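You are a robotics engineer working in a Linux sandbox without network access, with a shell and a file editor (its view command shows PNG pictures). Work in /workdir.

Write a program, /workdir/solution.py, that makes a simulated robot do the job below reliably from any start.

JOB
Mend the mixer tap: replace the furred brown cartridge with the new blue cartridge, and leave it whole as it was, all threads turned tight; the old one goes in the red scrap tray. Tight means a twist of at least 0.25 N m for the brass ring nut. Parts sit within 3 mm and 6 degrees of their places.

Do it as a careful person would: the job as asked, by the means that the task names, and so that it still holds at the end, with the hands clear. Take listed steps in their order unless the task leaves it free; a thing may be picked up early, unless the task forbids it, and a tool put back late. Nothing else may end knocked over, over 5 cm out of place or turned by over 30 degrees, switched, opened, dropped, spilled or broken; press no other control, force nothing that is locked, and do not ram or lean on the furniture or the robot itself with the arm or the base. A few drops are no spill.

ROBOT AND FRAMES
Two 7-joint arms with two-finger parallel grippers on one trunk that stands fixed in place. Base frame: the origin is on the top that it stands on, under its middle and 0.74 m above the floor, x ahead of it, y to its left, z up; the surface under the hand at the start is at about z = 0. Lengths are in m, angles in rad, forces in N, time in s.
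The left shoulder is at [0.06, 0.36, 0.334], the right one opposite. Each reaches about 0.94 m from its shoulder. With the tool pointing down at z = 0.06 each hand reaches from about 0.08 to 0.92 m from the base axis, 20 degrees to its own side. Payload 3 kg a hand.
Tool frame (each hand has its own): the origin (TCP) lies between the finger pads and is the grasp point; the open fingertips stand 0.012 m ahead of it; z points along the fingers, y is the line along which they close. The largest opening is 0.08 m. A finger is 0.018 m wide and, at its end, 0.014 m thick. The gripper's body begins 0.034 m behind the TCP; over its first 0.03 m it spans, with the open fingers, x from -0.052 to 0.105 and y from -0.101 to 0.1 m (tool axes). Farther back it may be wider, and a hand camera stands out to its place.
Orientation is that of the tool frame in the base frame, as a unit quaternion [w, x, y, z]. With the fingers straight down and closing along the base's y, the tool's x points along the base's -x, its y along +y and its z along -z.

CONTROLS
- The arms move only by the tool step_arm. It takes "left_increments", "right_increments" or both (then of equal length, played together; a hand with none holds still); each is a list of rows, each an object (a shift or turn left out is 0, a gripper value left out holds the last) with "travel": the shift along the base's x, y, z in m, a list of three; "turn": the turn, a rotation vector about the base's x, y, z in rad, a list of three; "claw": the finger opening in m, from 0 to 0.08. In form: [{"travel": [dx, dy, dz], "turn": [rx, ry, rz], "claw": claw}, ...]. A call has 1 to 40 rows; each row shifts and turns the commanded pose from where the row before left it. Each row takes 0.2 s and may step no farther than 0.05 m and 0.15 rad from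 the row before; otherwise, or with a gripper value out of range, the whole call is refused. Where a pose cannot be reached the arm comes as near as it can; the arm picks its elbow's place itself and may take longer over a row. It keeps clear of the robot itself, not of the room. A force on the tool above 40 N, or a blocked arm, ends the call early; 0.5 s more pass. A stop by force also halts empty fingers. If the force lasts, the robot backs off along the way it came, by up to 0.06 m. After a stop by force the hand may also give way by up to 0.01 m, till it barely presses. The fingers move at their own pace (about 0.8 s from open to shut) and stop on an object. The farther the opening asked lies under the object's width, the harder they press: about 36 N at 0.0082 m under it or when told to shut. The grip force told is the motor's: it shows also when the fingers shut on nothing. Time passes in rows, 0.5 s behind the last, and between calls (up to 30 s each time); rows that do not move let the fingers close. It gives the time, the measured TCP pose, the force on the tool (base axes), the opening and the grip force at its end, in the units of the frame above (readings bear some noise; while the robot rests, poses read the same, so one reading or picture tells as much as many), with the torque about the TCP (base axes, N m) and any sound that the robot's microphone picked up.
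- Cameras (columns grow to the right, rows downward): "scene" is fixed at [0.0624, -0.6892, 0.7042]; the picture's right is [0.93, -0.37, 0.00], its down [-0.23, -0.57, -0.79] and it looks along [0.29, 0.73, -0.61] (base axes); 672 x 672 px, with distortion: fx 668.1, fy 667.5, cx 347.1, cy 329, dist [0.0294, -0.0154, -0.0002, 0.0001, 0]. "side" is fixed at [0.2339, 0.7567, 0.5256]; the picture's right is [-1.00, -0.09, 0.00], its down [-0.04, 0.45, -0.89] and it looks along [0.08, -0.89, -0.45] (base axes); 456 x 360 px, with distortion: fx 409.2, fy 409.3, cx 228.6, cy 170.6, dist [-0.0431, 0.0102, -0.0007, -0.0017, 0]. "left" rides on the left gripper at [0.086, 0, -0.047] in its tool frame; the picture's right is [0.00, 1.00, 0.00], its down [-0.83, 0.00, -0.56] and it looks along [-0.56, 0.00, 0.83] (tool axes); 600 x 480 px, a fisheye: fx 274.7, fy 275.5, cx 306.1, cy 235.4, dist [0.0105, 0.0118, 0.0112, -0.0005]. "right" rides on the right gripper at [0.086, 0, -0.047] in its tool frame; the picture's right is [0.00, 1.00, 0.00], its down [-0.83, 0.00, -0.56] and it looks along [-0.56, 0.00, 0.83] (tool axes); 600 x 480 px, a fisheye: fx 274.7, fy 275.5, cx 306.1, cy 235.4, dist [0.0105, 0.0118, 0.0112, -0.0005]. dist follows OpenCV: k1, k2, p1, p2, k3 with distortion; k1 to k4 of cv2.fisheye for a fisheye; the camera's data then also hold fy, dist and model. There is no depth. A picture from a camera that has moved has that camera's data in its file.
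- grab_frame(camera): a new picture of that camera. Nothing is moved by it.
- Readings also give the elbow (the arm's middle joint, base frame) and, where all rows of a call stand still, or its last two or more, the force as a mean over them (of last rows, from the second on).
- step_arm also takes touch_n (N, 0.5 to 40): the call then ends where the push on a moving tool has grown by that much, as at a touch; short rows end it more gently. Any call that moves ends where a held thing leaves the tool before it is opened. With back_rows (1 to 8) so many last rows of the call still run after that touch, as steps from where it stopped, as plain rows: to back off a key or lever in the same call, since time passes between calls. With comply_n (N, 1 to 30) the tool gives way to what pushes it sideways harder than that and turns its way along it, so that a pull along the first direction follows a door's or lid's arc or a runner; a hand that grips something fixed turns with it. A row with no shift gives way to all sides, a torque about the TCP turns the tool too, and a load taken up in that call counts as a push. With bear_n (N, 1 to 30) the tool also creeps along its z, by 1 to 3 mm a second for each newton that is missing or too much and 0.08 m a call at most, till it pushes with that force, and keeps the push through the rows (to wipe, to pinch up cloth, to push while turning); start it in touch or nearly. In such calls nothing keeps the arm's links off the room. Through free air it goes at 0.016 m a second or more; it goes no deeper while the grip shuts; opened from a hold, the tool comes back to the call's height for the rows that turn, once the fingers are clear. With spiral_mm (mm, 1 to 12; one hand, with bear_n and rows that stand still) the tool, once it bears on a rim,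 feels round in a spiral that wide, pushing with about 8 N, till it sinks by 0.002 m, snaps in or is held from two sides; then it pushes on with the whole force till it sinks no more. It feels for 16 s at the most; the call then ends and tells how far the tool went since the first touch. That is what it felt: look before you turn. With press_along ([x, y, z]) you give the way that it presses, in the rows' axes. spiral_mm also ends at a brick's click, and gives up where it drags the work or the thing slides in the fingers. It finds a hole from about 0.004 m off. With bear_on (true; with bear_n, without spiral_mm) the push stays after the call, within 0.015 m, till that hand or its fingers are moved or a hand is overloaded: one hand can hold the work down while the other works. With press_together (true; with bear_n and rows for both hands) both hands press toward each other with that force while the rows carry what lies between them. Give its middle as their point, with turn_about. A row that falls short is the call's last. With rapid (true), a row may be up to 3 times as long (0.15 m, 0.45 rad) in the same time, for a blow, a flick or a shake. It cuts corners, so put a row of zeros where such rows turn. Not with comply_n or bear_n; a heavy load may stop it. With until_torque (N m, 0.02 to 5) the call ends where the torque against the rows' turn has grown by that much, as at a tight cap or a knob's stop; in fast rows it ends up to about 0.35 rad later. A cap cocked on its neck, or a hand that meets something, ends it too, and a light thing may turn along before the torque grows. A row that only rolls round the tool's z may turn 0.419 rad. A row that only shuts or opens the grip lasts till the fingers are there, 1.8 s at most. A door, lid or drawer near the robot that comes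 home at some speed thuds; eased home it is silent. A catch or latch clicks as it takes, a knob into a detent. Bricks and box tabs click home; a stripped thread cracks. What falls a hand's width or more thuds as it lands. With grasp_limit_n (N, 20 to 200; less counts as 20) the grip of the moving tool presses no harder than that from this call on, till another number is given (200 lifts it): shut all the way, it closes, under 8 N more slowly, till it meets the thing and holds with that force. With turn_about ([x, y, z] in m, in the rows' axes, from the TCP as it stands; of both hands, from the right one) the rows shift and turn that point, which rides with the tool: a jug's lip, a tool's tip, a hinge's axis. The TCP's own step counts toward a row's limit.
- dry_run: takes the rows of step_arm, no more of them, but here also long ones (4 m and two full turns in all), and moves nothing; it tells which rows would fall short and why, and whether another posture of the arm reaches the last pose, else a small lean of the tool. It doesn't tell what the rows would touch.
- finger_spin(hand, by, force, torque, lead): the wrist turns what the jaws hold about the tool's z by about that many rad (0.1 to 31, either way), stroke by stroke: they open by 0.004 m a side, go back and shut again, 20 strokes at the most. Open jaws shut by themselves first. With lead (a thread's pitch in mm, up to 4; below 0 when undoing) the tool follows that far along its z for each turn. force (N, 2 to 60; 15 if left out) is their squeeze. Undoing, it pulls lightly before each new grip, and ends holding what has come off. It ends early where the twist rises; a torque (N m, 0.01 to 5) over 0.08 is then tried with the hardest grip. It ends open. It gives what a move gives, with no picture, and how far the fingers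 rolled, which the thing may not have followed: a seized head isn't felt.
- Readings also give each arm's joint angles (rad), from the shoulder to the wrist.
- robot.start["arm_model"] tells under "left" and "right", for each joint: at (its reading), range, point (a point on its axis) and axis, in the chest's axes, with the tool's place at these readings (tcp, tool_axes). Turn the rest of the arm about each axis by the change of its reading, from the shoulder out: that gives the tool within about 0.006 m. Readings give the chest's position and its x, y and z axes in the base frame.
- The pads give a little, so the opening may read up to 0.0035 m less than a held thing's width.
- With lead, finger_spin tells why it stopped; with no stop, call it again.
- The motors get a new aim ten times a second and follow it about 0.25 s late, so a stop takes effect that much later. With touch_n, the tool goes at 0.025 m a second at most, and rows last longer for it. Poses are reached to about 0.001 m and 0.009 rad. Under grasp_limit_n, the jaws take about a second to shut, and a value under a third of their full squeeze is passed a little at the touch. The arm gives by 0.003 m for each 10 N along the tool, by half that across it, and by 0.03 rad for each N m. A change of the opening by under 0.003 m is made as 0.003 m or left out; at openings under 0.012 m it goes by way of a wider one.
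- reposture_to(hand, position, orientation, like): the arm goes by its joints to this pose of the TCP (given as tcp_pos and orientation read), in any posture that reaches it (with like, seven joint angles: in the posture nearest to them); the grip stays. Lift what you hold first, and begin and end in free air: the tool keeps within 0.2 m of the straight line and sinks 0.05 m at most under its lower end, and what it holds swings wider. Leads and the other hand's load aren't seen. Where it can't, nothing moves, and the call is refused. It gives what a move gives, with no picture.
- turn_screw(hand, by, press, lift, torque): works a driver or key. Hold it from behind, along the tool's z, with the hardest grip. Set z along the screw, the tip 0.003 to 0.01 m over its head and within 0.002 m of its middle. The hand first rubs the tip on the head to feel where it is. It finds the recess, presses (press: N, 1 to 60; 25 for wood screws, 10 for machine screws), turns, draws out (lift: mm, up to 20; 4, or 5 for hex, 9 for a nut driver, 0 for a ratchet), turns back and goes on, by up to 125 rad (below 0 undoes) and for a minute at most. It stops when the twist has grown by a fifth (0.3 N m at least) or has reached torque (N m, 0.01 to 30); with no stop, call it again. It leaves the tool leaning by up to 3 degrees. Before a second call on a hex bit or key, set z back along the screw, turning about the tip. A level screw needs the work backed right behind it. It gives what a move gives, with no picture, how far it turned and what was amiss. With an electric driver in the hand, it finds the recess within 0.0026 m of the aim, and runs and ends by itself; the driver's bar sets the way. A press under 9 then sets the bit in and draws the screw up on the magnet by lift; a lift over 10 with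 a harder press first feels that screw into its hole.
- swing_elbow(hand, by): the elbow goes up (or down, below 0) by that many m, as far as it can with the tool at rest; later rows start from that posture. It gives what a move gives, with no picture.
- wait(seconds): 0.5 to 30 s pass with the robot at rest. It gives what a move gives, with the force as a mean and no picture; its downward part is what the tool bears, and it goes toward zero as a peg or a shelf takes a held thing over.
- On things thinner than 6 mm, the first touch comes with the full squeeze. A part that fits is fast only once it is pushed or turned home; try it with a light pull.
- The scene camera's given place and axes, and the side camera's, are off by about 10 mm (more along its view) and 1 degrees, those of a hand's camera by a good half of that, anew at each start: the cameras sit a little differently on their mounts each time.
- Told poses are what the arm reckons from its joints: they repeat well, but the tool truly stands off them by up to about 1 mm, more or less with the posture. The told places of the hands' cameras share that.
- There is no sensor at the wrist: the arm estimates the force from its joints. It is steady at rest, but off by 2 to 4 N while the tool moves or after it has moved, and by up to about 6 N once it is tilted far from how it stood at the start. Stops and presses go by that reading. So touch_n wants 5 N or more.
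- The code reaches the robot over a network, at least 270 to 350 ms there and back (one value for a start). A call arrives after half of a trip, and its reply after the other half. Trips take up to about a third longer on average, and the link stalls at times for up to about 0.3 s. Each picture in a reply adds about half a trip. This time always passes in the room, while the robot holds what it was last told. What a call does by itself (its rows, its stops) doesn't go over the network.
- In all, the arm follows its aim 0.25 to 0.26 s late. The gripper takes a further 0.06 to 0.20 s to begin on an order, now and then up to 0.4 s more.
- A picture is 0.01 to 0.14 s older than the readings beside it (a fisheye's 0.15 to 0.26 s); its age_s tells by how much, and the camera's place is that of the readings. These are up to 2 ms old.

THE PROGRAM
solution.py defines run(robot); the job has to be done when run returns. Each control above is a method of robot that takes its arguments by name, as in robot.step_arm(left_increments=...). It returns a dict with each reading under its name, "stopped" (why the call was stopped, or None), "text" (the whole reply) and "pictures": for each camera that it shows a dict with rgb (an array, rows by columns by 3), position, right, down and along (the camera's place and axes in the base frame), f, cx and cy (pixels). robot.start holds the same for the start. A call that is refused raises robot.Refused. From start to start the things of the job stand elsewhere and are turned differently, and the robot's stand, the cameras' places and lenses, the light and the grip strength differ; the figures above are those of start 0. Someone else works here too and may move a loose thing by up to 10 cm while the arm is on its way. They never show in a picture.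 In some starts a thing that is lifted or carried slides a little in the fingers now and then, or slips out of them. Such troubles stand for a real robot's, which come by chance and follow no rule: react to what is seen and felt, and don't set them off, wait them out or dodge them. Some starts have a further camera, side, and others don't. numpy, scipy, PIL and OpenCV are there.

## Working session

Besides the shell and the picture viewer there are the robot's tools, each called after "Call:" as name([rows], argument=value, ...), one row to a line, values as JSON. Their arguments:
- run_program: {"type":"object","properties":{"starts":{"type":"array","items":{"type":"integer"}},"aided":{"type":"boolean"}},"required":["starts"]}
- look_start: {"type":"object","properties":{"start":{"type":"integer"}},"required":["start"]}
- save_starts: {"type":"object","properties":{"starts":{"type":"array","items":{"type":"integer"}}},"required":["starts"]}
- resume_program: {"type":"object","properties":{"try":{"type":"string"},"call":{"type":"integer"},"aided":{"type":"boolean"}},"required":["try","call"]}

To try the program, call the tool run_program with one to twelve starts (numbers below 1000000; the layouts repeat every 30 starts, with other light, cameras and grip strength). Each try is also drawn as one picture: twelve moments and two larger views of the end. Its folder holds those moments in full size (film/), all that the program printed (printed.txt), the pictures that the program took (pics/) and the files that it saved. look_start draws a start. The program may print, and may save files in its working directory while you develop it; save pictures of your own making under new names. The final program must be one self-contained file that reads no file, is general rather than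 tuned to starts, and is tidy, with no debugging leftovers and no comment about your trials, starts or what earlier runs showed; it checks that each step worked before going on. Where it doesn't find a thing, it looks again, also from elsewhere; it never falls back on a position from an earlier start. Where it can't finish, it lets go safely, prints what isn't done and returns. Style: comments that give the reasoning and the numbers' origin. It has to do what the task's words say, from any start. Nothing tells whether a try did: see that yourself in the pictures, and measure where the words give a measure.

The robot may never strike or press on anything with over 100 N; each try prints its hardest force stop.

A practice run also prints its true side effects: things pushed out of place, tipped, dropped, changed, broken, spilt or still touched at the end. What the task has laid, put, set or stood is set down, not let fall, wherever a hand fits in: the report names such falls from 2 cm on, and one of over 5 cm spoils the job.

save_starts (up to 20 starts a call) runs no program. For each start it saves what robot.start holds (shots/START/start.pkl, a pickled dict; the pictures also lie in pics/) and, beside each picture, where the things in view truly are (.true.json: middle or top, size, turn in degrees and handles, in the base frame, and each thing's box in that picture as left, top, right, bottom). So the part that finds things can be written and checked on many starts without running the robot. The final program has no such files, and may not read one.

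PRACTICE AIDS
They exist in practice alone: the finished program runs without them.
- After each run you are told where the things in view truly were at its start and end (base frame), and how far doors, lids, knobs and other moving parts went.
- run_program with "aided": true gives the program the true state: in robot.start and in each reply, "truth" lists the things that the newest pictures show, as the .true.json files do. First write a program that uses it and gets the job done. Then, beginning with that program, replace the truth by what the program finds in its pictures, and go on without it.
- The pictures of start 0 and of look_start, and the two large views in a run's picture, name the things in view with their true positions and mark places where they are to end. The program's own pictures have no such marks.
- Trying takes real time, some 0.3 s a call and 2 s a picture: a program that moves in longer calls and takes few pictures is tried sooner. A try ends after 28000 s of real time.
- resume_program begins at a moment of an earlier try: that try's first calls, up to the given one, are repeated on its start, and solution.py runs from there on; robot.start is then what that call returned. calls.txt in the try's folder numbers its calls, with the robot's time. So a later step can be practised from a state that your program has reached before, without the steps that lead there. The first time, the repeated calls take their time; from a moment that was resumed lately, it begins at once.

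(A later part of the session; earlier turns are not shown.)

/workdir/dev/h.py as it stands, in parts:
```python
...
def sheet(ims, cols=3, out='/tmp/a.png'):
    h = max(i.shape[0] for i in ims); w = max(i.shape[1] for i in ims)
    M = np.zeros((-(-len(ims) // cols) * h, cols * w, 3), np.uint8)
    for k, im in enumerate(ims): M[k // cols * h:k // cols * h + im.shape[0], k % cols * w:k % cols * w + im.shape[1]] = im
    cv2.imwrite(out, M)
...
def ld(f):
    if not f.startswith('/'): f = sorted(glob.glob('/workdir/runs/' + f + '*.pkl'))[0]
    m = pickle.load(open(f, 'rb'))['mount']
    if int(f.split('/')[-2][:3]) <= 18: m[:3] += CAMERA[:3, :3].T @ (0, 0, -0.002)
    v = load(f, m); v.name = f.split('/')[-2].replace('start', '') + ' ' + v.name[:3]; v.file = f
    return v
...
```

```bash
cd /workdir/dev; cat h.py; ls /workdir/runs/036_start121 | sed -n 55,110p
```

```text
"""dev helpers: load the sources and saved pictures"""
import pickle, glob, sys, os
SRC = os.path.dirname(os.path.abspath(__file__)) + '/src/'
for f in sorted(glob.glob(SRC + 'p*.py')): exec(compile(open(f).read(), f, 'exec'))
np.set_printoptions(suppress=True, linewidth=200, precision=4)
def load(f, mount, hand='right'):
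    d = pickle.load(open(f, 'rb'))
    hand = d.get('hand', hand)
    v = View(d['pic'], d[hand + '_tcp_pos'], d[hand + '_width'], mount)
    v.truth = {t['name']: t for t in d['truth'] or []}; v.name = os.path.basename(f)[:-4]; v.d = d
    return v
def draw(v, items, scale=4, pad=15, box=None, text=''):
    px = [v.outline(*it)[1] for it in items]
    allp = np.vstack(px)
    if box is None:
        c = (allp.min(0) + allp.max(0)) / 2; r = (allp.max(0) - allp.min(0)).max() / 2 + pad
    else: c, r = np.array(box[:2]), box[2]
    S = scale if scale > 20 else 600
    k = S / (2 * r)
    M = np.array([[k, 0, S / 2 - k * c[0]], [0, k, S / 2 - k * c[1]]])
    im = cv2.warpAffine(np.clip(v.rgb * min(2.5, 110 / v.rgb.mean()), 0, 255).astype(np.uint8)[:, :, ::-1], M, (S, S), flags=cv2.INTER_CUBIC)
    for p, col in zip(px, [(0, 255, 0), (255, 255, 0), (255, 0, 255), (0, 255, 255)] * 3):
        for q in p @ M[:, :2].T + M[:, 2]: cv2.circle(im, tuple(np.round(q * 4).astype(int)), 5, col, -1, cv2.LINE_AA, 2)
    cv2.putText(im, v.name + ' ' + text, (3, 14), 0, 0.5, (0, 255, 255), 1)
    return im
def sheet(ims, cols=3, out='/tmp/a.png'):
    h = max(i.shape[0] for i in ims); w = max(i.shape[1] for i in ims)
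    M = np.zeros((-(-len(ims) // cols) * h, cols * w, 3), np.uint8)
    for k, im in enumerate(ims): M[k // cols * h:k // cols * h + im.shape[0], k % cols * w:k % cols * w + im.shape[1]] = im
    cv2.imwrite(out, M)
def log(*a): print('  #', *a)
TN = {LEVER: 'chrome lever', DOME: 'chrome dome', NUT: 'brass ring nut', OLD: 'furred brown cartridge', NEW: 'blue cartridge'}
def ld(f):
    if not f.startswith('/'): f = sorted(glob.glob('/workdir/runs/' + f + '*.pkl'))[0]
    m = pickle.load(open(f, 'rb'))['mount']
    if int(f.split('/')[-2][:3]) <= 18: m[:3] += CAMERA[:3, :3].T @ (0, 0, -0.002)
    v = load(f, m); v.name = f.split('/')[-2].replace('start', '') + ' ' + v.name[:3]; v.file = f
    return v
def true_pose(v, part):
    t = v.truth.get(TN[part])
    if t is None: return None
    c = np.array(t['centre']); yaw = t['yaw'] * DEG
    if part in (NEW, OLD):
        yaw -= np.pi / 2
        return upright(*(c - 0.0017 * toward(yaw))[:2], c[2] - 0.035, yaw)
    if part is LEVER:
        R = upright(0, 0, 0, yaw) @ frame(turn=(0, t['tilt'] * DEG, 0))
        return frame(c - R[:3, :3] @ np.array([0.038, 0, 0.012])) @ R
    return upright(*c[:2], c[2] - t['size'][2] / 2, yaw)
def crop(v, shape, pose, S=600, pad=15):
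    allp = v.outline(shape, pose)[1]
    c = (allp.min(0) + allp.max(0)) / 2; r = (allp.max(0) - allp.min(0)).max() / 2 + pad
    k = S / (2 * r); M = np.array([[k, 0, S / 2 - k * c[0]], [0, k, S / 2 - k * c[1]]])
    return cv2.warpAffine(np.clip(v.rgb * min(2.5, 110 / v.rgb.mean()), 0, 255).astype(np.uint8)[:, :, ::-1], M, (S, S), flags=cv2.INTER_CUBIC)
054_park-set_down_ringnut.pkl
055_park-set_down_ringnut.pkl
056_pull_off-hover_over_tap_oldcartridge.pkl
057_search-look_over_oldcartridge.pkl
058_examine-look_round_oldcartridge.pkl
059_examine-look_round_oldcartridge.pkl
060_examine-look_round_oldcartridge.pkl
061_examine-look_round_oldcartridge.pkl
062_found_round-look_over_oldcartridge.pkl
063_found_round-look_over_oldcartridge.pkl
064_found_round-look_over_oldcartridge.pkl
065_found_round-look_over_oldcartridge.pkl
066_examine-look_round_oldcartridge.pkl
067_examine-look_round_oldcartridge.pkl
068_examine-look_round_oldcartridge.pkl
069_examine-look_round_oldcartridge.pkl
070_fetch-pick_up_oldcartridge.pkl
071_found_round-look_over_oldcartridge.pkl
072_examine-look_round_oldcartridge.pkl
073_examine-look_round_oldcartridge.pkl
074_examine-look_round_oldcartridge.pkl
075_examine-look_round_oldcartridge.pkl
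076_found_round-look_over_oldcartridge.pkl
077_examine-look_round_oldcartridge.pkl
078_examine-look_round_oldcartridge.pkl
079_examine-look_round_oldcartridge.pkl
080_examine-look_round_oldcartridge.pkl
081_fetch-pick_up_oldcartridge.pkl
082_found_round-look_over_oldcartridge.pkl
083_examine-look_round_oldcartridge.pkl
084_examine-look_round_oldcartridge.pkl
085_examine-look_round_oldcartridge.pkl
086_examine-look_round_oldcartridge.pkl
087_fetch-pick_up_oldcartridge.pkl
calls.txt
film
film.png
log.txt
pics
printed.txt
solution.py
```

```bash
cd /workdir/dev; python - <<'EOF'
from h import *
ims=[]
for n in ('065','066','068','070'):
    v=ld('036_start121/'+n)
    ims.append(cv2.resize(np.clip(v.rgb,0,255).astype(np.uint8)[:,:,::-1],(750,600)))
    if n=='065':
        for k,t in v.truth.items(): print(k,t['centre'],t['size'],t['yaw'],t.get('tilt'))
sheet(ims,2)
EOF
```

```text
spare mixer tap [0.379, -0.044, 0.069] [0.239, 0.16, 0.138] -81.0 0
blue cartridge [0.338, 0.23, 0.039] [0.035, 0.038, 0.07] -84.0 0
brass ring nut [0.46, -0.42, 0.014] [0.05, 0.05, 0.028] -55.0 0
chrome dome [0.539, -0.32, 0.023] [0.056, 0.056, 0.046] 168.0 0
chrome lever [0.51, -0.2, 0.008] [0.108, 0.032, 0.024] 165.0 11
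furred brown cartridge [0.376, 0.23, 0.02] [0.035, 0.038, 0.07] 176.0 90Traceback (most recent call last):
  File "<stdin>", line 7, in <module>
KeyError: 'centre'
```

View /tmp/a.png

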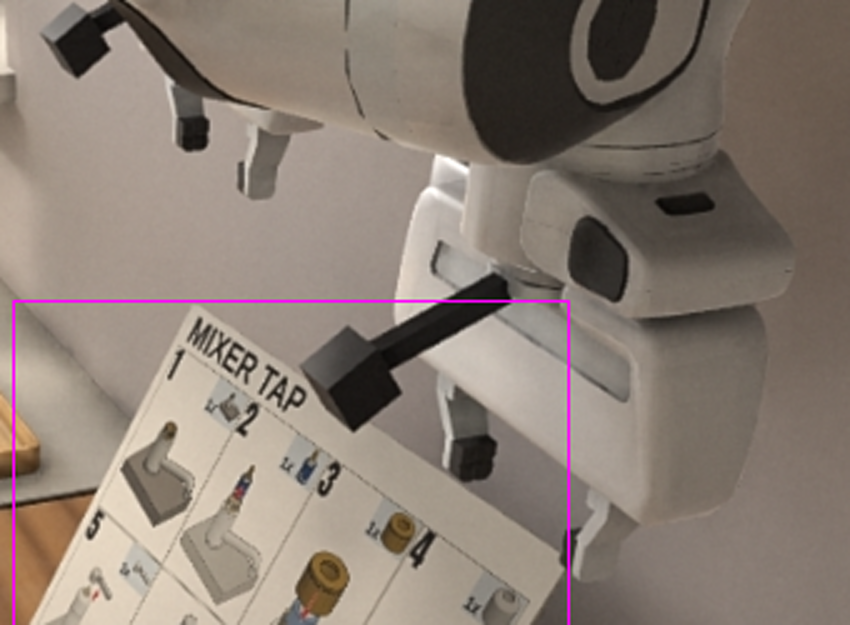

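```bash
cd /workdir/dev; python - <<'EOF'
from h import *
ims=[]
for n in ('065','066','068','070'):
    v=ld('036_start121/'+n)
    ims.append(cv2.resize(np.clip(v.rgb,0,255).astype(np.uint8)[:,:,::-1],(600,480)))
    if n=='065':
        for k,t in v.truth.items(): print(k,t)
sheet(ims,2)
EOF
```

```text
spare mixer tap {'name': 'spare mixer tap', 'centre': [0.379, -0.044, 0.069], 'size': [0.239, 0.16, 0.138], 'yaw': -81.0, 'tilt': 0, 'foot_top_z': [0.0, 0.138]}
blue cartridge {'name': 'blue cartridge', 'centre': [0.338, 0.23, 0.039], 'size': [0.035, 0.038, 0.07], 'yaw': -84.0, 'tilt': 0, 'foot_top_z': [0.004, 0.074]}
brass ring nut {'name': 'brass ring nut', 'centre': [0.46, -0.42, 0.014], 'size': [0.05, 0.05, 0.028], 'yaw': -55.0, 'tilt': 0, 'foot_top_z': [0.0, 0.028]}
chrome dome {'name': 'chrome dome', 'centre': [0.539, -0.32, 0.023], 'size': [0.056, 0.056, 0.046], 'yaw': 168.0, 'tilt': 0, 'foot_top_z': [0.0, 0.046]}
chrome lever {'name': 'chrome lever', 'centre': [0.51, -0.2, 0.008], 'size': [0.108, 0.032, 0.024], 'yaw': 165.0, 'tilt': 11, 'foot_top_z': [-0.014, 0.03]}
furred brown cartridge {'name': 'furred brown cartridge', 'centre': [0.376, 0.23, 0.02], 'size': [0.035, 0.038, 0.07], 'yaw': 176.0, 'tilt': 90, 'foot_top_z': [-0.006, 0.046]}
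tap scrap {'name': 'tap scrap', 'top': [0.389, -0.286, 0.004], 'size': [0.124, 0.124], 'yaw': -84.0}
mixer tap leaflet {'name': 'mixer tap leaflet', 'centre': [0.622, 0.225, 0.133], 'size': [0.42, 0.193, 0.265], 'yaw': -88.0, 'tilt': 0, 'foot_top_z': [0.0, 0.265]}
white spares tray {'name': 'white spares tray', 'centre': [0.348, 0.225, 0.007], 'size': [0.11, 0.11, 0.013], 'yaw': -90.0, 'tilt': 0, 'foot_top_z': [0.0, 0.013]}
folded teal t-shirt {'name': 'folded teal t-shirt', 'centre': [0.189, 0.776, 0.01], 'size': [0.18, 0.199, 0.02], 'yaw': -91.0, 'tilt': 0, 'foot_top_z': [-0.002, 0.022]}
red scrap tray {'name': 'red scrap tray', 'centre': [0.389, -0.286, 0.013], 'size': [0.13, 0.13, 0.025], 'yaw': -84.0, 'tilt': 0, 'foot_top_z': [0.0, 0.025]}
```

View /tmp/a.png

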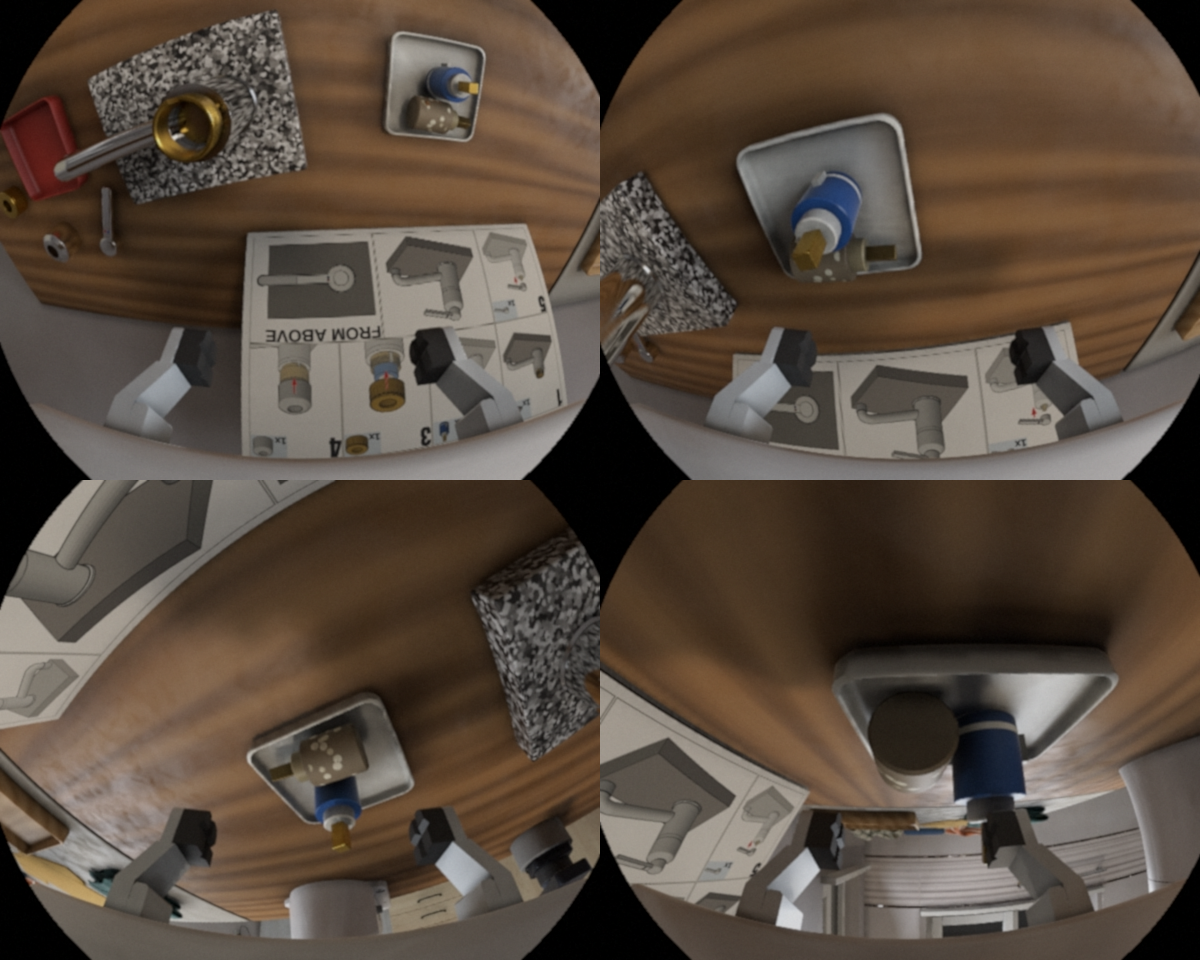

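```bash
cd /workdir/runs; sed -n 432,772p 036_start122/log.txt | grep -E '^# (TROUB|grasp|cheapest|examine|see|placing)|^@.*pick_up|stopped' | sed -E 's/; the commanded.*//; s/ Tz=.* w=/ w=/; s/stopped in row.*//' | cut -c1-170 | head -70; cd /workdir/dev; python - <<'EOF'
from h import *
import glob
ims=[]
for r in ('036_start122','036_start120'):
    fs=sorted(glob.glob('/workdir/runs/'+r+'/*pick_up_oldcart*.pkl'))
    for f in fs[:3]:
        v=ld(f); im=cv2.resize(np.clip(v.rgb,0,255).astype(np.uint8)[:,:,::-1],(500,400)); cv2.putText(im,v.name,(3,14),0,0.5,(0,255,255),1); ims.append(im)
sheet(ims,3)
EOF
```

```text
# TROUBLE the part slipped out of the fingers
# examine old cartridge 4 0.11 at [0.334 0.127 0.132] tilt 131 ERR [ -6.8 203.3 116.8] dyaw -53.1 truetilt 90
# examine old cartridge 4 0.22 at [ 0.341 -0.075  0.019] tilt 92 ERR [-0.6  1.2  3.2] dyaw 23.5 truetilt 90
# cheapest (np.float64(25.34), 'tilt', 0)
# grasp right 0.064 skew 96
@ 084_fetch-pick_up_oldcartridge
# see old cartridge 0.18 at [ 0.341 -0.075  0.019] tilt 92 ERR [-0.2  0.7  3.2] dyaw 23.9 truetilt 90
# TROUBLE the old cartridge is no longer where it was
# examine old cartridge 4 0.25 at [ 0.341 -0.075  0.019] tilt 91 ERR [-0.7  1.2  3.2] dyaw -86.6 truetilt 90
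# cheapest (np.float64(25.51), 'tilt', 0)
# grasp right 0.066 skew 95
@ 090_fetch-pick_up_oldcartridge
# see old cartridge 0.24 at [ 0.341 -0.075  0.019] tilt 91 ERR [-0.7  1.1  3.2] dyaw -86.3 truetilt 90
# TROUBLE the fingers shut to 71 mm, not to 66 mm
# examine old cartridge 4 0.21 at [ 0.338 -0.075  0.019] tilt 91 ERR [-1.   1.9  2.9] dyaw 38.2 truetilt 90
# cheapest (np.float64(20.3), 'tilt', -15)
# grasp right None skew 54
@ 096_fetch-pick_up_oldcartridge
# see old cartridge 0.25 at [ 0.338 -0.075  0.019] tilt 91 ERR [-1.2  1.8  2.9] dyaw 38.4 truetilt 90
[1176.0] r p=[ 0.3444 -0.072   0.0435] yaw=28.0 lean=[-6.9 13.5] F=[ 0.3 -0.7  1.1] w=0.0560 g=0 j7=-2.04 
[1177.4] r p=[ 0.3443 -0.072   0.0434] yaw=28.0 lean=[-6.8 13.6] F=[ 1.9 -1.1  2.6] w=0.0560 g=0 j7=-2.04 
# TROUBLE the fingers met something at the old cartridge
# examine old cartridge 4 0.23 at [ 0.338 -0.075  0.019] tilt 91 ERR [-1.2  1.6  3.1] dyaw 32.7 truetilt 90
# cheapest (np.float64(25.9), 'tilt', -20)
# grasp right None skew 49
@ 102_fetch-pick_up_oldcartridge
# see old cartridge 0.25 at [ 0.338 -0.075  0.019] tilt 91 ERR [-0.9  1.8  3.1] dyaw 32.8 truetilt 90
[1245.4] r p=[ 0.3456 -0.0712  0.0424] yaw=28.0 lean=[-9.  17.9] F=[ 1.5 -1.5  2.7] w=0.0560 g=0 j7=-2.10 
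[1246.8] r p=[ 0.3455 -0.0709  0.0426] yaw=28.0 lean=[-9.1 17.9] F=[ 2.8 -2.3  2.7] w=0.0558 g=0 j7=-2.10 
# TROUBLE the fingers met something at the old cartridge
# examine old cartridge 4 0.05 at [0.344 0.073 0.05 ] tilt 91 ERR [  5.8 150.3  34.2] dyaw 86.0 truetilt 90
# examine old cartridge 4 0.21 at [ 0.338 -0.075  0.019] tilt 91 ERR [-1.3  1.8  3.4] dyaw -65.1 truetilt 90
# cheapest (np.float64(28.68), 'tilt', 0)
# grasp right 0.062 skew 90
@ 112_fetch-pick_up_oldcartridge
# see old cartridge 0.18 at [ 0.338 -0.076  0.019] tilt 91 ERR [-1.3  1.3  3.4] dyaw -68.1 truetilt 90
# TROUBLE the fingers shut to 70 mm, not to 62 mm
# examine old cartridge 4 0.04 at [0.301 0.039 0.048] tilt 111 ERR [-35.9 117.4  31.8] dyaw -84.6 truetilt 90
# examine old cartridge 4 0.24 at [ 0.337 -0.076  0.019] tilt 91 ERR [-0.8  1.4  3.6] dyaw -38.1 truetilt 90
# cheapest (np.float64(31.11), 'tilt', 10)
# grasp right None skew 103
@ 123_fetch-pick_up_oldcartridge
# see old cartridge 0.22 at [ 0.337 -0.076  0.019] tilt 91 ERR [-0.8  1.8  3.6] dyaw -36.2 truetilt 90
[1483.5] r p=[ 0.3395 -0.0734  0.0452] yaw=-150.2 lean=[-4.8  8.7] F=[ 0.7  1.  -0.1] w=0.0555 g=0 j7=-0.27 
[1484.8] r p=[ 0.3394 -0.0732  0.0453] yaw=-150.2 lean=[-4.7  8.7] F=[1.6 0.8 2.8] w=0.0555 g=0 j7=-0.27 
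# TROUBLE the fingers met something at the old cartridge
# see old cartridge 0.14 at [ 0.334 -0.076  0.019] tilt 91 ERR [-3.   2.1  3.6] dyaw -32.5 truetilt 90
# examine old cartridge 4 0.24 at [ 0.336 -0.076  0.019] tilt 91 ERR [-1.   1.4  3.1] dyaw 28.4 truetilt 90
# cheapest (np.float64(33.21), 'tilt', 10)
# grasp right 0.064 skew 94
@ 130_fetch-pick_up_oldcartridge
# see old cartridge 0.19 at [ 0.337 -0.078  0.019] tilt 91 ERR [-0.3 -0.4  3.1] dyaw 24.5 truetilt 90
# TROUBLE the fingers shut to 71 mm, not to 64 mm
# see old cartridge 0.17 at [ 0.333 -0.077  0.019] tilt 91 ERR [-3.3  1.1  3.1] dyaw 34.5 truetilt 90
# examine old cartridge 4 0.24 at [ 0.335 -0.077  0.019] tilt 91 ERR [-1.   0.3  2.8] dyaw -86.4 truetilt 90
# cheapest (np.float64(36.26), 'tilt', 0)
# grasp right 0.054000000000000006 skew 106
@ 137_fetch-pick_up_oldcartridge
# see old cartridge 0.2 at [ 0.335 -0.077  0.019] tilt 91 ERR [-1.7  0.4  2.8] dyaw -85.9 truetilt 90
[1634.4] r p=[ 0.322  -0.0847  0.0372] yaw=-104.6 lean=[-0.  -0.2] F=[ 2.  -1.3  1.3] w=0.0760 g=0 j7=0.44 
[1635.8] r p=[ 0.322  -0.0848  0.0371] yaw=-104.6 lean=[-0.2 -0.3] F=[ 1.6 -0.1  3.7] w=0.0760 g=0 j7=0.44 
# TROUBLE the fingers met something at the old cartridge
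# see old cartridge 0.21 at [ 0.334 -0.077  0.019] tilt 91 ERR [-2.9  0.5  2.8] dyaw -82.8 truetilt 90
# examine old cartridge 4 0.22 at [ 0.335 -0.077  0.019] tilt 91 ERR [-1.4  0.6  3.1] dyaw 27.8 truetilt 90
# cheapest (np.float64(38.44), 'tilt', 0)
# grasp right 0.052 skew 80
@ 144_fetch-pick_up_oldcartridge
# see old cartridge 0.24 at [ 0.335 -0.077  0.019] tilt 91 ERR [-1.5  1.2  3.1] dyaw 28.6 truetilt 90
[1709.5] r p=[ 0.3232 -0.0805  0.0373] yaw=-29.1 lean=[-0.  0.] F=[0.4 1.6 2.5] w=0.0740 g=0 j7=-0.85 
[1710.8] r p=[ 0.3232 -0.0805  0.0373] yaw=-29.1 lean=[-0.1  0. ] F=[ 2.  -0.6  1.4] w=0.0740 g=0 j7=-0.85 
```

View /tmp/a.png

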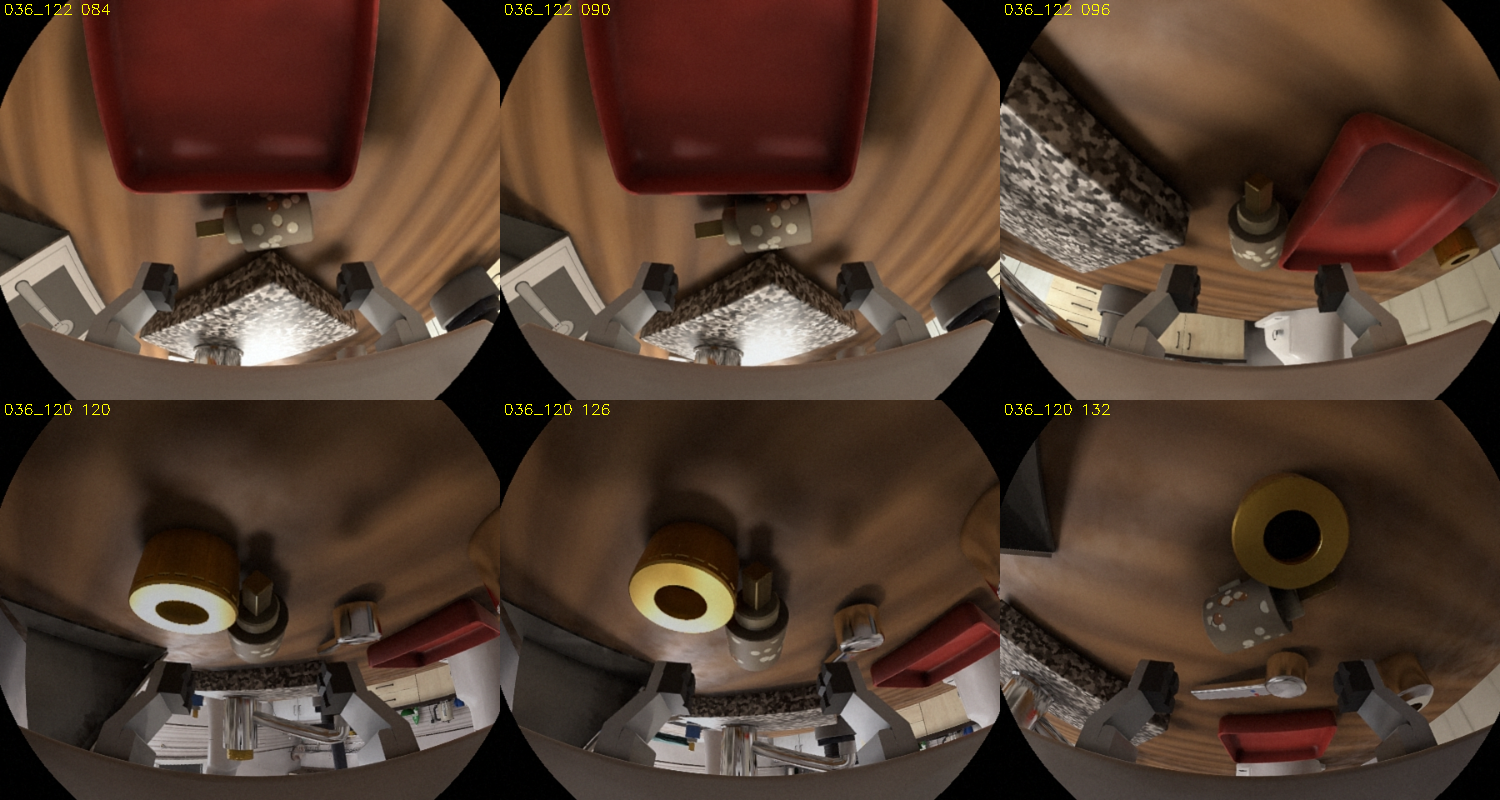

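```bash
cd /workdir/runs; f(){ sed -n $2p 036_start$1/log.txt | sed -E 's/; the commanded.*//; s/ Tz=.* w=/ w=/; s/stops so far[^|]*//' | cut -c1-210; echo; }; f 122 268,307; f 126 432,452; f 126 470,486; f 126 522,531
```

```text
# odd 0.28 0.28 at [0.348 0.068 0.056] tilt 0 ERR [-0.7  0.5  0.4]  truetilt 0
# examine dome 4 0.28 at [0.348 0.067 0.056] tilt 1 ERR [-0.7  0.5  0.4]  truetilt 0
# cheapest (np.float64(1.77), 'tilt', -25)
# grasp right None skew 25
[618.9] r p=[0.3482 0.1223 0.2493] yaw=36.1 lean=[ 0.2 -0.2] F=[-1.1  1.1 -1.2] w=0.0800 g=0 j7=-2.67 
[623.1] r p=[0.365  0.0549 0.1146] yaw=-40.0 lean=[16.1 19.1] F=[ 0.9 -0.5 -1.9] w=0.0800 g=0 j7=-2.07 
@ 054_fetch-pick_up_dome
# see dome 0.22 at [0.348 0.067 0.056] tilt 1 ERR [-0.6  0.1  0.4]  truetilt 0
[624.8] r p=[0.36   0.058  0.1006] yaw=-40.0 lean=[16. 19.] F=[-0.1  0.3  0.6] w=0.0800 g=0 j7=-2.07 
[627.5] r p=[0.3487 0.0673 0.0696] yaw=-40.0 lean=[16. 19.] F=[ 2.  -1.4 -0.3] w=0.0800 g=0 j7=-2.09 
[629.9] r p=[0.3487 0.0673 0.0695] yaw=-40.0 lean=[16. 19.] F=[ 2.1 -1.1 -0.3] w=0.0560 g=38 j7=-2.09 
[631.2] r p=[0.3646 0.0539 0.1153] yaw=-40.0 lean=[16. 19.] F=[1.6 0.2 0. ] w=0.0560 g=38 j7=-2.07 
# cheapest (np.float64(2.4), 'tilt', -25)
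# placing [ 0.46 -0.28  0.  ] lean 1
# low 0.115
[633.8] r p=[0.3646 0.0541 0.1149] yaw=-40.0 lean=[16. 19.] F=[1.6 0.  0. ] w=0.0560 g=38 j7=-2.08 
[639.9] r p=[ 0.4588 -0.2795  0.0717] yaw=-179.8 lean=[  0.1 -25.8] F=[0.1 0.5 2.8] w=0.0560 g=38 j7=1.00 
@ 055_park-set_down_dome
# held dome 0.28 at [ 0.462 -0.28   0.056] tilt 2 ERR [ 2.9  0.5 -1.9]  truetilt 1
[641.8] r p=[ 0.4571 -0.2801  0.0676] yaw=179.8 lean=[  0.2 -27.3] F=[2.  1.7 0.4] w=0.0560 g=38 j7=0.73 right hand out of reach, approached as far as the arm can: row 1 (row 1: joint 6 at its end (1 is at the 
[643.8] r p=[ 0.4579 -0.2793  0.05  ] yaw=179.5 lean=[ -0.3 -26.8] F=[0.2 1.  0.6] w=0.0560 g=38 j7=0.33 right hand out of reach, approached as far as the arm can: row 6 (row 6: joint 6 at its end (1 is at the 
# TROUBLE the dome did not come down on the bare top
[646.3] r p=[ 0.4485 -0.2504  0.0607] yaw=179.5 lean=[ -0.3 -26.7] F=[-0.2  0.3  0. ] w=0.0560 g=38 j7=0.32 
# cheapest (np.float64(2.31), 'tilt', -27)
# placing [ 0.53 -0.3   0.  ] lean 0
# low 0.094
[649.1] r p=[ 0.4486 -0.2501  0.0942] yaw=179.5 lean=[ -0.3 -26.7] F=[1.6 2.5 0.5] w=0.0560 g=38 j7=0.20 
[651.0] r p=[ 0.5263 -0.3001  0.0742] yaw=180.0 lean=[  0.  -27.2] F=[3.1 1.4 2.3] w=0.0560 g=38 j7=0.28 
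@ 056_park-set_down_dome
# held dome 0.29 at [ 0.53  -0.3    0.059] tilt 1 ERR [ 3.7  0.2 -1.3]  truetilt 2
[652.7] r p=[ 0.5257 -0.2999  0.0634] yaw=180.0 lean=[  0.  -27.1] F=[0.9 2.3 0.1] w=0.0560 g=37 j7=0.29 
[655.5] r p=[ 0.5273 -0.3002  0.0366] yaw=180.0 lean=[  0.  -27.1] F=[2.3 1.3 0.3] w=0.0560 g=38 j7=0.34 stopped in row 10 (right hand): the force on the tool changed by as much as was asked
[656.8] r p=[ 0.5266 -0.3     0.0364] yaw=180.0 lean=[  0.  -27.1] F=[1.4 1.1 2.2] w=0.0560 g=38 j7=0.34 stopped in row 2 (right hand): the force on the tool changed by as much as was asked
[658.5] r p=[ 0.5266 -0.3     0.0363] yaw=180.0 lean=[  0.  -27.1] F=[1.1 1.1 2. ] w=0.0780 g=0 j7=0.34 
[659.5] r p=[ 0.5261 -0.3004  0.0483] yaw=180.0 lean=[  0.  -27.1] F=[-0.7  1.6  1.1] w=0.0780 g=0 j7=0.33 
@ 057_set_down-shake_off_dome
# shake 0.15 0.04
[661.4] r p=[ 0.5032 -0.3002  0.0931] yaw=180.0 lean=[  0.  -27.2] F=[0.4 1.7 2. ] w=0.0780 g=0 j7=0.26 
@ 058_park-set_down_dome
# see dome 0.32 at [ 0.526 -0.3    0.023] tilt 0 ERR [-0.8 -0.3  0. ]  truetilt 0

[952.0] r p=[ 0.3497 -0.1828  0.0739] yaw=-23.4 lean=[ -5.9 -13.9] F=[0.3 0.7 1. ] w=0.0721 g=0 j7=-1.04 
@ 075_fetch-pick_up_ringnut
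# see ring nut 0.46 at [ 0.362 -0.188  0.026] tilt 90 ERR [-0.7  0.5  0.5]  truetilt 90
[953.8] r p=[ 0.3516 -0.1835  0.059 ] yaw=-23.8 lean=[ -6.1 -13.8] F=[-0.1  0.8  1.5] w=0.0721 g=0 j7=-0.92 
[954.9] r p=[ 0.3523 -0.1843  0.0586] yaw=-23.8 lean=[ -6.1 -13.8] F=[-0.3  0.7  1.4] w=0.0721 g=0 j7=-0.92 
[955.9] r p=[ 0.3523 -0.1842  0.0597] yaw=-23.8 lean=[ -6.1 -13.8] F=[0.3 0.7 0.3] w=0.0721 g=0 j7=-0.93 
[958.6] r p=[ 0.3606 -0.1874  0.0254] yaw=-23.8 lean=[ -6.1 -13.8] F=[0.  2.4 3.4] w=0.0721 g=0 j7=-0.50 
[960.5] r p=[ 0.3603 -0.1876  0.0252] yaw=-23.8 lean=[ -6.1 -13.8] F=[-0.1  2.2  3.6] w=0.0498 g=33 j7=-0.50 
[961.9] r p=[ 0.3488 -0.1826  0.0732] yaw=-23.8 lean=[ -6.1 -13.9] F=[-0.7  0.2 -0.2] w=0.0498 g=33 j7=-1.04 
# cheapest (np.float64(6.26), 'tilt', -45)
# placing [ 0.46 -0.5   0.  ] lean 31
# low 0.097
[966.1] r p=[ 0.3479 -0.1826  0.0968] yaw=-23.8 lean=[ -6.1 -13.8] F=[-0.2  0.3  0. ] w=0.0498 g=33 j7=-1.19 
[971.9] r p=[ 0.4664 -0.4957  0.0825] yaw=-149.8 lean=[ 22.4 -38.7] F=[-1.   0.6 -0.3] w=0.0496 g=32 j7=0.65 
@ 076_park-set_down_ringnut
# held ring nut 0.22 at [ 0.466 -0.497  0.08 ] tilt 26 ERR [ 1.1 -1.7  1. ]  truetilt 28
[973.8] r p=[ 0.4665 -0.4944  0.0726] yaw=-151.6 lean=[ 20.4 -34.8] F=[0.1 0.3 0.8] w=0.0496 g=32 j7=0.69 
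[977.0] r p=[ 0.4656 -0.4949  0.0323] yaw=-151.7 lean=[ 20.2 -34.9] F=[-1.1  1.3  1.5] w=0.0496 g=33 j7=0.63 
# TROUBLE the ring nut did not come down on the bare top
# cheapest (np.float64(5.35), 'tilt', -39)
# placing [ 0.34 -0.52  0.  ] lean 31

[1013.0] r p=[ 0.3808 -0.5037  0.1139] yaw=78.6 lean=[0.  0.2] F=[-0.5  1.4  1. ] w=0.0797 g=0 j7=1.82 
@ 080_examine-look_round_ringnut
[1018.3] r p=[ 0.3805 -0.5044  0.2503] yaw=78.6 lean=[-0.1  0.1] F=[-1.9  1.  -1.2] w=0.0797 g=0 j7=1.86 
[1023.5] r p=[ 0.3338 -0.5793  0.114 ] yaw=-141.4 lean=[-0.1  0.3] F=[-1.3  2.1  0.9] w=0.0797 g=0 j7=-0.43 
@ 081_examine-look_round_ringnut
[1026.3] r p=[ 0.3338 -0.5798  0.2505] yaw=-141.5 lean=[-0.2  0.2] F=[1.5 0.1 1. ] w=0.0797 g=0 j7=-0.52 
[1030.4] r p=[ 0.3865 -0.525   0.1145] yaw=-51.4 lean=[0.1 0.3] F=[-0.6  1.8  1.7] w=0.0797 g=0 j7=-1.79 
@ 082_examine-look_round_ringnut
# candidates ring nut [(0.49, [0.333, -0.527, 0.015]), (0.15, [0.34, -0.517, 0.024]), (0.34, [0.333, -0.527, 0.014])]
# examine ring nut 3 0.49 at [ 0.333 -0.527  0.015] tilt 0 ERR [0.2 0.1 0.7]  truetilt 0
# cheapest (np.float64(0.02), 'tilt', 0)
# grasp right None skew 0
[1035.3] r p=[ 0.387  -0.5253  0.2501] yaw=-51.4 lean=[0.  0.1] F=[0.5 1.1 1.1] w=0.0797 g=0 j7=-1.83 
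[1041.3] r p=[ 0.3348 -0.5272  0.0971] yaw=179.9 lean=[ 0.2 -0.1] F=[1.2 0.6 1.7] w=0.0717 g=0 j7=0.06 right hand out of reach, approached as far as the arm can: row 22 (row 22: the arm would meet the robot's b
# TROUBLE a pose was out of reach
[1044.2] r p=[ 0.3338 -0.5276  0.1371] yaw=179.9 lean=[ 0.2 -0.1] F=[-0.8  2.3  1.4] w=0.0717 g=0 j7=0.13 
[1046.6] r p=[ 0.3393 -0.4979  0.1474] yaw=179.9 lean=[ 0.2 -0.1] F=[ 0.4 -2.   0.8] w=0.0717 g=0 j7=0.23 

[1114.0] r p=[ 0.3398 -0.5202  0.0233] yaw=-179.9 lean=[-0.  13.7] F=[-2.3  2.9  2.4] w=0.0496 g=33 j7=0.45 stopped in row 2 (right hand): the force on the tool changed by as much as was asked
[1115.5] r p=[ 0.3399 -0.5201  0.0233] yaw=-179.9 lean=[-0.  13.7] F=[-2.   2.9  1.2] w=0.0716 g=0 j7=0.45 
[1116.9] r p=[ 0.3516 -0.5203  0.0721] yaw=-179.9 lean=[-0.  13.7] F=[-1.1  1.5  0.1] w=0.0716 g=0 j7=0.37 
@ 089_park-set_down_ringnut
# see ring nut 0.46 at [ 0.34  -0.52   0.014] tilt 0 ERR [ 0.3 -0.5  0. ]  truetilt 0
# STEP scrap old cartridge
[1119.8] r p=[ 0.3517 -0.5198  0.25  ] yaw=-179.9 lean=[-0.  13.4] F=[-1.   0.8 -0.8] w=0.0716 g=0 j7=0.22 
[1127.5] r p=[ 0.2724 -0.0482  0.2356] yaw=45.8 lean=[ 15.7 -15.5] F=[-3.   1.   0.7] w=0.0556 g=0 j7=-2.06 right hand out of reach, approached as far as the arm can: row 34 (row 34: the arm would meet the robo
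# TROUBLE a pose was out of reach
[1130.6] r p=[ 0.261  -0.0595  0.2728] yaw=45.8 lean=[ 15.7 -15.6] F=[-1.9 -0.3 -0.2] w=0.0556 g=0 j7=-2.13 
```

```bash
cd /workdir/runs; f(){ sed -n $2p 036_start$1/log.txt | sed -E 's/; the commanded.*//; s/ Tz=.* w=/ w=/; s/stops so far[^|]*//' | cut -c1-180 | grep -v '^@.*look_round' ; echo; }; f 127 184,198; f 127 414,430; f 120 171,185; f 120 362,376; grep -E '^# (STEP|DROP|TROUB|grasp|placing|cheapest|examine .* 0\.(1[7-9]|[2-9]))' 036_start127/log.txt | sed -n 2,50p | cut -c1-150
```

```text
[435.4] r p=[ 0.5574 -0.1621  0.1119] yaw=-1.6 lean=[ 0.1 -0. ] F=[ 0.5 -0.5  0.7] w=0.0800 g=0 j7=-2.05 
# candidates lever [(0.12, [0.527, -0.213, 0.009]), (0.33, [0.527, -0.205, 0.012]), (0.15, [0.526, -0.21, 0.011]), (0.12, [0.527, -0.207, 0.012])]
# examine lever 4 0.33 at [ 0.527 -0.205  0.012] tilt 89 ERR [-0.3 -1.1 -1.2] dyaw -0.5 truetilt 90
# cheapest (np.float64(3.16), 'tilt', -25)
# grasp right None skew 64
[451.7] r p=[ 0.5579 -0.1632  0.2501] yaw=-1.7 lean=[ 0.2 -0.2] F=[ 0.7 -1.2 -0.5] w=0.0800 g=0 j7=-2.17 
[456.5] r p=[ 0.487  -0.217   0.0665] yaw=-92.3 lean=[25.1 -0.9] F=[ 0.4 -1.3 -0.4] w=0.0540 g=0 j7=-1.07 
@ 039_fetch-pick_up_lever
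# see lever 0.4 at [ 0.526 -0.205  0.012] tilt 89 ERR [-0.5 -1.  -1.2] dyaw -0.2 truetilt 90
[458.2] r p=[ 0.4881 -0.2106  0.0527] yaw=-92.2 lean=[24.9 -0.9] F=[ 0.6 -0.1 -0.8] w=0.0540 g=0 j7=-1.05 
[460.4] r p=[ 0.4893 -0.2027  0.0367] yaw=-92.3 lean=[24.9 -1.1] F=[ 0.9 -1.2  1.4] w=0.0540 g=0 j7=-1.03 stopped in row 7 (right hand): the force on the tool changed by as much as
[461.8] r p=[ 0.4889 -0.2024  0.0362] yaw=-92.2 lean=[24.9 -1.2] F=[ 0.5 -0.1 -1.3] w=0.0540 g=0 j7=-1.02 stopped in row 3 (right hand): the force on the tool changed by as much as
# TROUBLE the fingers met something at the lever
[464.6] r p=[ 0.4878 -0.2189  0.0715] yaw=-92.2 lean=[24.9 -1.2] F=[ 1.6 -0.4 -2.3] w=0.0540 g=0 j7=-1.06 

[944.4] r p=[ 0.464  -0.3167  0.0429] yaw=-135.3 lean=[-53.3  54.2] F=[-2.7 -2.2 -0.9] w=0.0782 g=0 j7=0.26 
[945.4] r p=[ 0.4647 -0.3152  0.0517] yaw=-135.5 lean=[-53.   54.3] F=[-2.4 -1.1 -1.2] w=0.0782 g=0 j7=0.27 
@ 079_set_down-shake_off_dome
# shake 0.0 0.03
[946.9] r p=[ 0.4649 -0.3157  0.0397] yaw=-135.0 lean=[-53.4  53.8] F=[-2.9 -1.   1.6] w=0.0782 g=0 j7=0.26 
[950.0] r p=[ 0.4643 -0.3162  0.0385] yaw=-134.9 lean=[-53.  53.] F=[-6.2 -1.5 13.3] w=0.0782 g=0 j7=0.26 
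[951.0] r p=[ 0.4645 -0.3158  0.0424] yaw=-135.1 lean=[-53.5  53.4] F=[-2.2 -1.7  0.4] w=0.0782 g=0 j7=0.26 
[952.1] r p=[ 0.4648 -0.3163  0.0523] yaw=-135.5 lean=[-53.   54.6] F=[-1.6 -0.5  0.3] w=0.0782 g=0 j7=0.27 
@ 080_set_down-shake_off_dome
# shake 0.01 0.03
[953.6] r p=[ 0.4648 -0.3165  0.0397] yaw=-135.7 lean=[-53.   54.7] F=[-1.6 -2.6  4.4] w=0.0782 g=0 j7=0.26 
[956.7] r p=[ 0.4641 -0.317   0.0389] yaw=-135.6 lean=[-52.6  54. ] F=[-2.5 -1.9 10.7] w=0.0782 g=0 j7=0.27 
[957.7] r p=[ 0.4643 -0.3168  0.0431] yaw=-135.5 lean=[-53.1  54.5] F=[-0.6 -2.   0.2] w=0.0782 g=0 j7=0.27 
[959.7] r p=[ 0.4644 -0.3167  0.0432] yaw=-135.5 lean=[-53.1  54.5] F=[-0.8 -2.   0.1] w=0.0000 g=23 j7=0.27 
[961.7] r p=[ 0.4644 -0.3167  0.0431] yaw=-135.6 lean=[-52.9  54.5] F=[-0.6 -2.   0.2] w=0.0786 g=0 j7=0.27 
# TROUBLE the fingers shut to 0 mm, not to 56 mm
[964.5] r p=[ 0.4919 -0.2894  0.0532] yaw=-135.5 lean=[-53.1  54.5] F=[-4.1 -1.3 -0.6] w=0.0786 g=0 j7=0.23 

[408.4] r p=[ 0.4988 -0.2212  0.1146] yaw=-5.8 lean=[-0.2 -0.2] F=[0.4 1.7 0.9] w=0.0800 g=0 j7=-2.30 
# candidates lever [(0.11, [0.431, -0.252, 0.008]), (0.3, [0.431, -0.248, 0.012]), (0.12, [0.431, -0.253, 0.011]), (0.11, [0.432, -0.249, 0.014])]
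# examine lever 4 0.3 at [ 0.431 -0.248  0.012] tilt 88 ERR [-0.7 -1.2 -0.9] dyaw -0.6 truetilt 90
# cheapest (np.float64(3.11), 'tilt', -25)
# grasp right None skew 63
[425.0] r p=[ 0.4986 -0.2223  0.2496] yaw=-6.0 lean=[-0.1  0.1] F=[-0.3  1.3  0.9] w=0.0800 g=0 j7=-2.43 
[429.6] r p=[ 0.3932 -0.2617  0.0665] yaw=-90.5 lean=[25.4 -0.4] F=[-0.7  1.6  1.7] w=0.0538 g=0 j7=-1.72 
@ 037_fetch-pick_up_lever
# see lever 0.37 at [ 0.432 -0.249  0.012] tilt 88 ERR [-0.5 -2.  -0.9] dyaw -0.3 truetilt 90
[431.2] r p=[ 0.3933 -0.2552  0.0532] yaw=-89.9 lean=[24.8 -0.2] F=[-0.2  1.5  2. ] w=0.0538 g=0 j7=-1.72 
[433.5] r p=[ 0.3945 -0.2476  0.0359] yaw=-90.0 lean=[24.7 -0.5] F=[0.4 0.1 2.6] w=0.0542 g=0 j7=-1.72 stopped in row 8 (right hand): the force on the tool changed by as much as wa
[434.8] r p=[ 0.3947 -0.2475  0.0357] yaw=-90.0 lean=[24.7 -0.4] F=[0.3 0.  3.6] w=0.0538 g=0 j7=-1.72 stopped in row 3 (right hand): the force on the tool changed by as much as wa
# TROUBLE the fingers met something at the lever
[437.8] r p=[ 0.393  -0.2638  0.0717] yaw=-89.9 lean=[24.7 -0.1] F=[-1.9  3.   0. ] w=0.0538 g=0 j7=-1.70 

[912.0] r p=[ 0.4581 -0.1633  0.1065] yaw=2.4 lean=[-0.   0.1] F=[-0.1 -0.4  0.8] w=0.0800 g=0 j7=-1.88 
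# candidates lever [(0.39, [0.428, -0.209, 0.009]), (0.1, [0.425, -0.206, 0.014]), (0.11, [0.43, -0.21, 0.011]), (0.22, [0.431, -0.211, 0.01])]
# examine lever 4 0.39 at [ 0.428 -0.209  0.009] tilt 10 ERR [ 0.1 -0.7  0.5] dyaw 0.4 truetilt 11
# cheapest (np.float64(1.37), 'tilt', -20)
# grasp right 0.0 skew 17
[926.9] r p=[ 0.4586 -0.1631  0.2502] yaw=2.4 lean=[ 0.1 -0.2] F=[0.6 1.6 0.2] w=0.0800 g=0 j7=-2.00 
[929.3] r p=[ 0.4595 -0.1934  0.0642] yaw=0.1 lean=[ 0.1 20.1] F=[2.4 0.5 0.6] w=0.0538 g=0 j7=-2.09 
@ 073_fetch-pick_up_lever
# see lever 0.26 at [ 0.429 -0.209  0.009] tilt 10 ERR [ 1.3 -1.   0.5] dyaw -0.4 truetilt 11
[930.9] r p=[ 0.4549 -0.1939  0.0501] yaw=-0.9 lean=[ 0.4 19.9] F=[-0.3  0.5  1.6] w=0.0538 g=0 j7=-2.07 
[933.7] r p=[ 0.4464 -0.194   0.0235] yaw=-0.9 lean=[ 0.7 19.6] F=[-0.2 -0.8  0.6] w=0.0538 g=0 j7=-2.05 stopped in row 9 (right hand): the force on the tool changed by as much as 
[935.0] r p=[ 0.4458 -0.1934  0.0236] yaw=-1.0 lean=[ 0.5 19.9] F=[-1.3 -1.   0.5] w=0.0538 g=0 j7=-2.05 stopped in row 2 (right hand): the force on the tool changed by as much as 
# TROUBLE the fingers met something at the lever
[937.8] r p=[ 0.4598 -0.1943  0.0611] yaw=-1.0 lean=[ 0.4 19.9] F=[-0.5  0.2 -0.2] w=0.0538 g=0 j7=-2.08 

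# examine new cartridge 4 0.41 at [0.347 0.225 0.039] tilt 1 ERR [ 0.6  0.  -0.2] dyaw -1.8 truetilt 0
# STEP lay_aside lever
# cheapest (np.float64(1.25), 'tilt', 0)
# placing [ 0.48 -0.19  0.  ] lean 0
# DROP lever
# TROUBLE the part slipped out of the fingers
# examine lever 4 0.06 at [0.293 0.002 0.184] tilt 16 ERR [-103.8  -67.7  171.2] dyaw -173.9 truetilt 90
# examine lever 4 0.27 at [0.397 0.07  0.012] tilt 87 ERR [ 0.4 -0.2 -0.6] dyaw -0.9 truetilt 90
# cheapest (np.float64(21.83), 'tilt', 10)
# grasp right 0.01 skew 86
# cheapest (np.float64(7.58), 'tilt', 12)
# placing [ 0.48 -0.19  0.  ] lean 88
# examine lever 4 0.32 at [ 0.523 -0.187  0.012] tilt 89 ERR [ 0.8 -0.6 -1.1] dyaw -0.4 truetilt 90
# cheapest (np.float64(3.18), 'tilt', -25)
# grasp right None skew 64
# cheapest (np.float64(3.18), 'tilt', 56)
# placing [ 0.48 -0.19  0.  ] lean 8
# examine lever 4 0.33 at [ 0.527 -0.205  0.012] tilt 89 ERR [-0.3 -1.1 -1.2] dyaw -0.5 truetilt 90
# cheapest (np.float64(3.16), 'tilt', -25)
# grasp right None skew 64
# TROUBLE the fingers met something at the lever
# examine lever 4 0.32 at [ 0.527 -0.206  0.012] tilt 89 ERR [-0.1 -0.6 -1.4] dyaw -0.2 truetilt 90
# cheapest (np.float64(7.6), 'tilt', -15)
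# grasp right None skew 74
# cheapest (np.float64(3.58), 'tilt', 46)
# placing [ 0.48 -0.19  0.  ] lean 28
# examine lever 4 0.42 at [ 0.505 -0.225  0.008] tilt 10 ERR [ 0.3 -0.3 -0.3] dyaw 0.3 truetilt 11
# cheapest (np.float64(0.67), 'tilt', -20)
# grasp right 0.0 skew 11
# cheapest (np.float64(1.56), 'tilt', -15)
# placing [ 0.48 -0.19  0.  ] lean 5
# examine lever 4 0.41 at [ 0.453 -0.221  0.008] tilt 10 ERR [ 0.5 -0.3 -0.1] dyaw -0.2 truetilt 11
# cheapest (np.float64(0.07), 'tilt', -10)
# grasp right None skew 1
# cheapest (np.float64(1.33), 'tilt', -5)
# placing [ 0.48 -0.19  0.  ] lean 6
# STEP lay_aside dome
# cheapest (np.float64(2.3), 'tilt', 0)
# placing [ 0.48 -0.3   0.  ] lean 0
# DROP dome
# TROUBLE the part slipped out of the fingers
# examine dome 4 0.42 at [0.423 0.036 0.022] tilt 180 ERR [ 0.4 -0.2 -1.3]  truetilt 180
# cheapest (np.float64(11.07), 'tilt', -15)
# grasp right None skew 165
# cheapest (np.float64(10.04), 'tilt', 60)
# placing [ 0.48 -0.3   0.  ] lean 105
# TROUBLE the fingers shut to 0 mm, not to 56 mm
# examine dome 4 0.46 at [ 0.433 -0.345  0.022] tilt 180 ERR [ 0.3 -0.2 -1.4]  truetilt 180
# cheapest (np.float64(8.89), 'tilt', 55)
```

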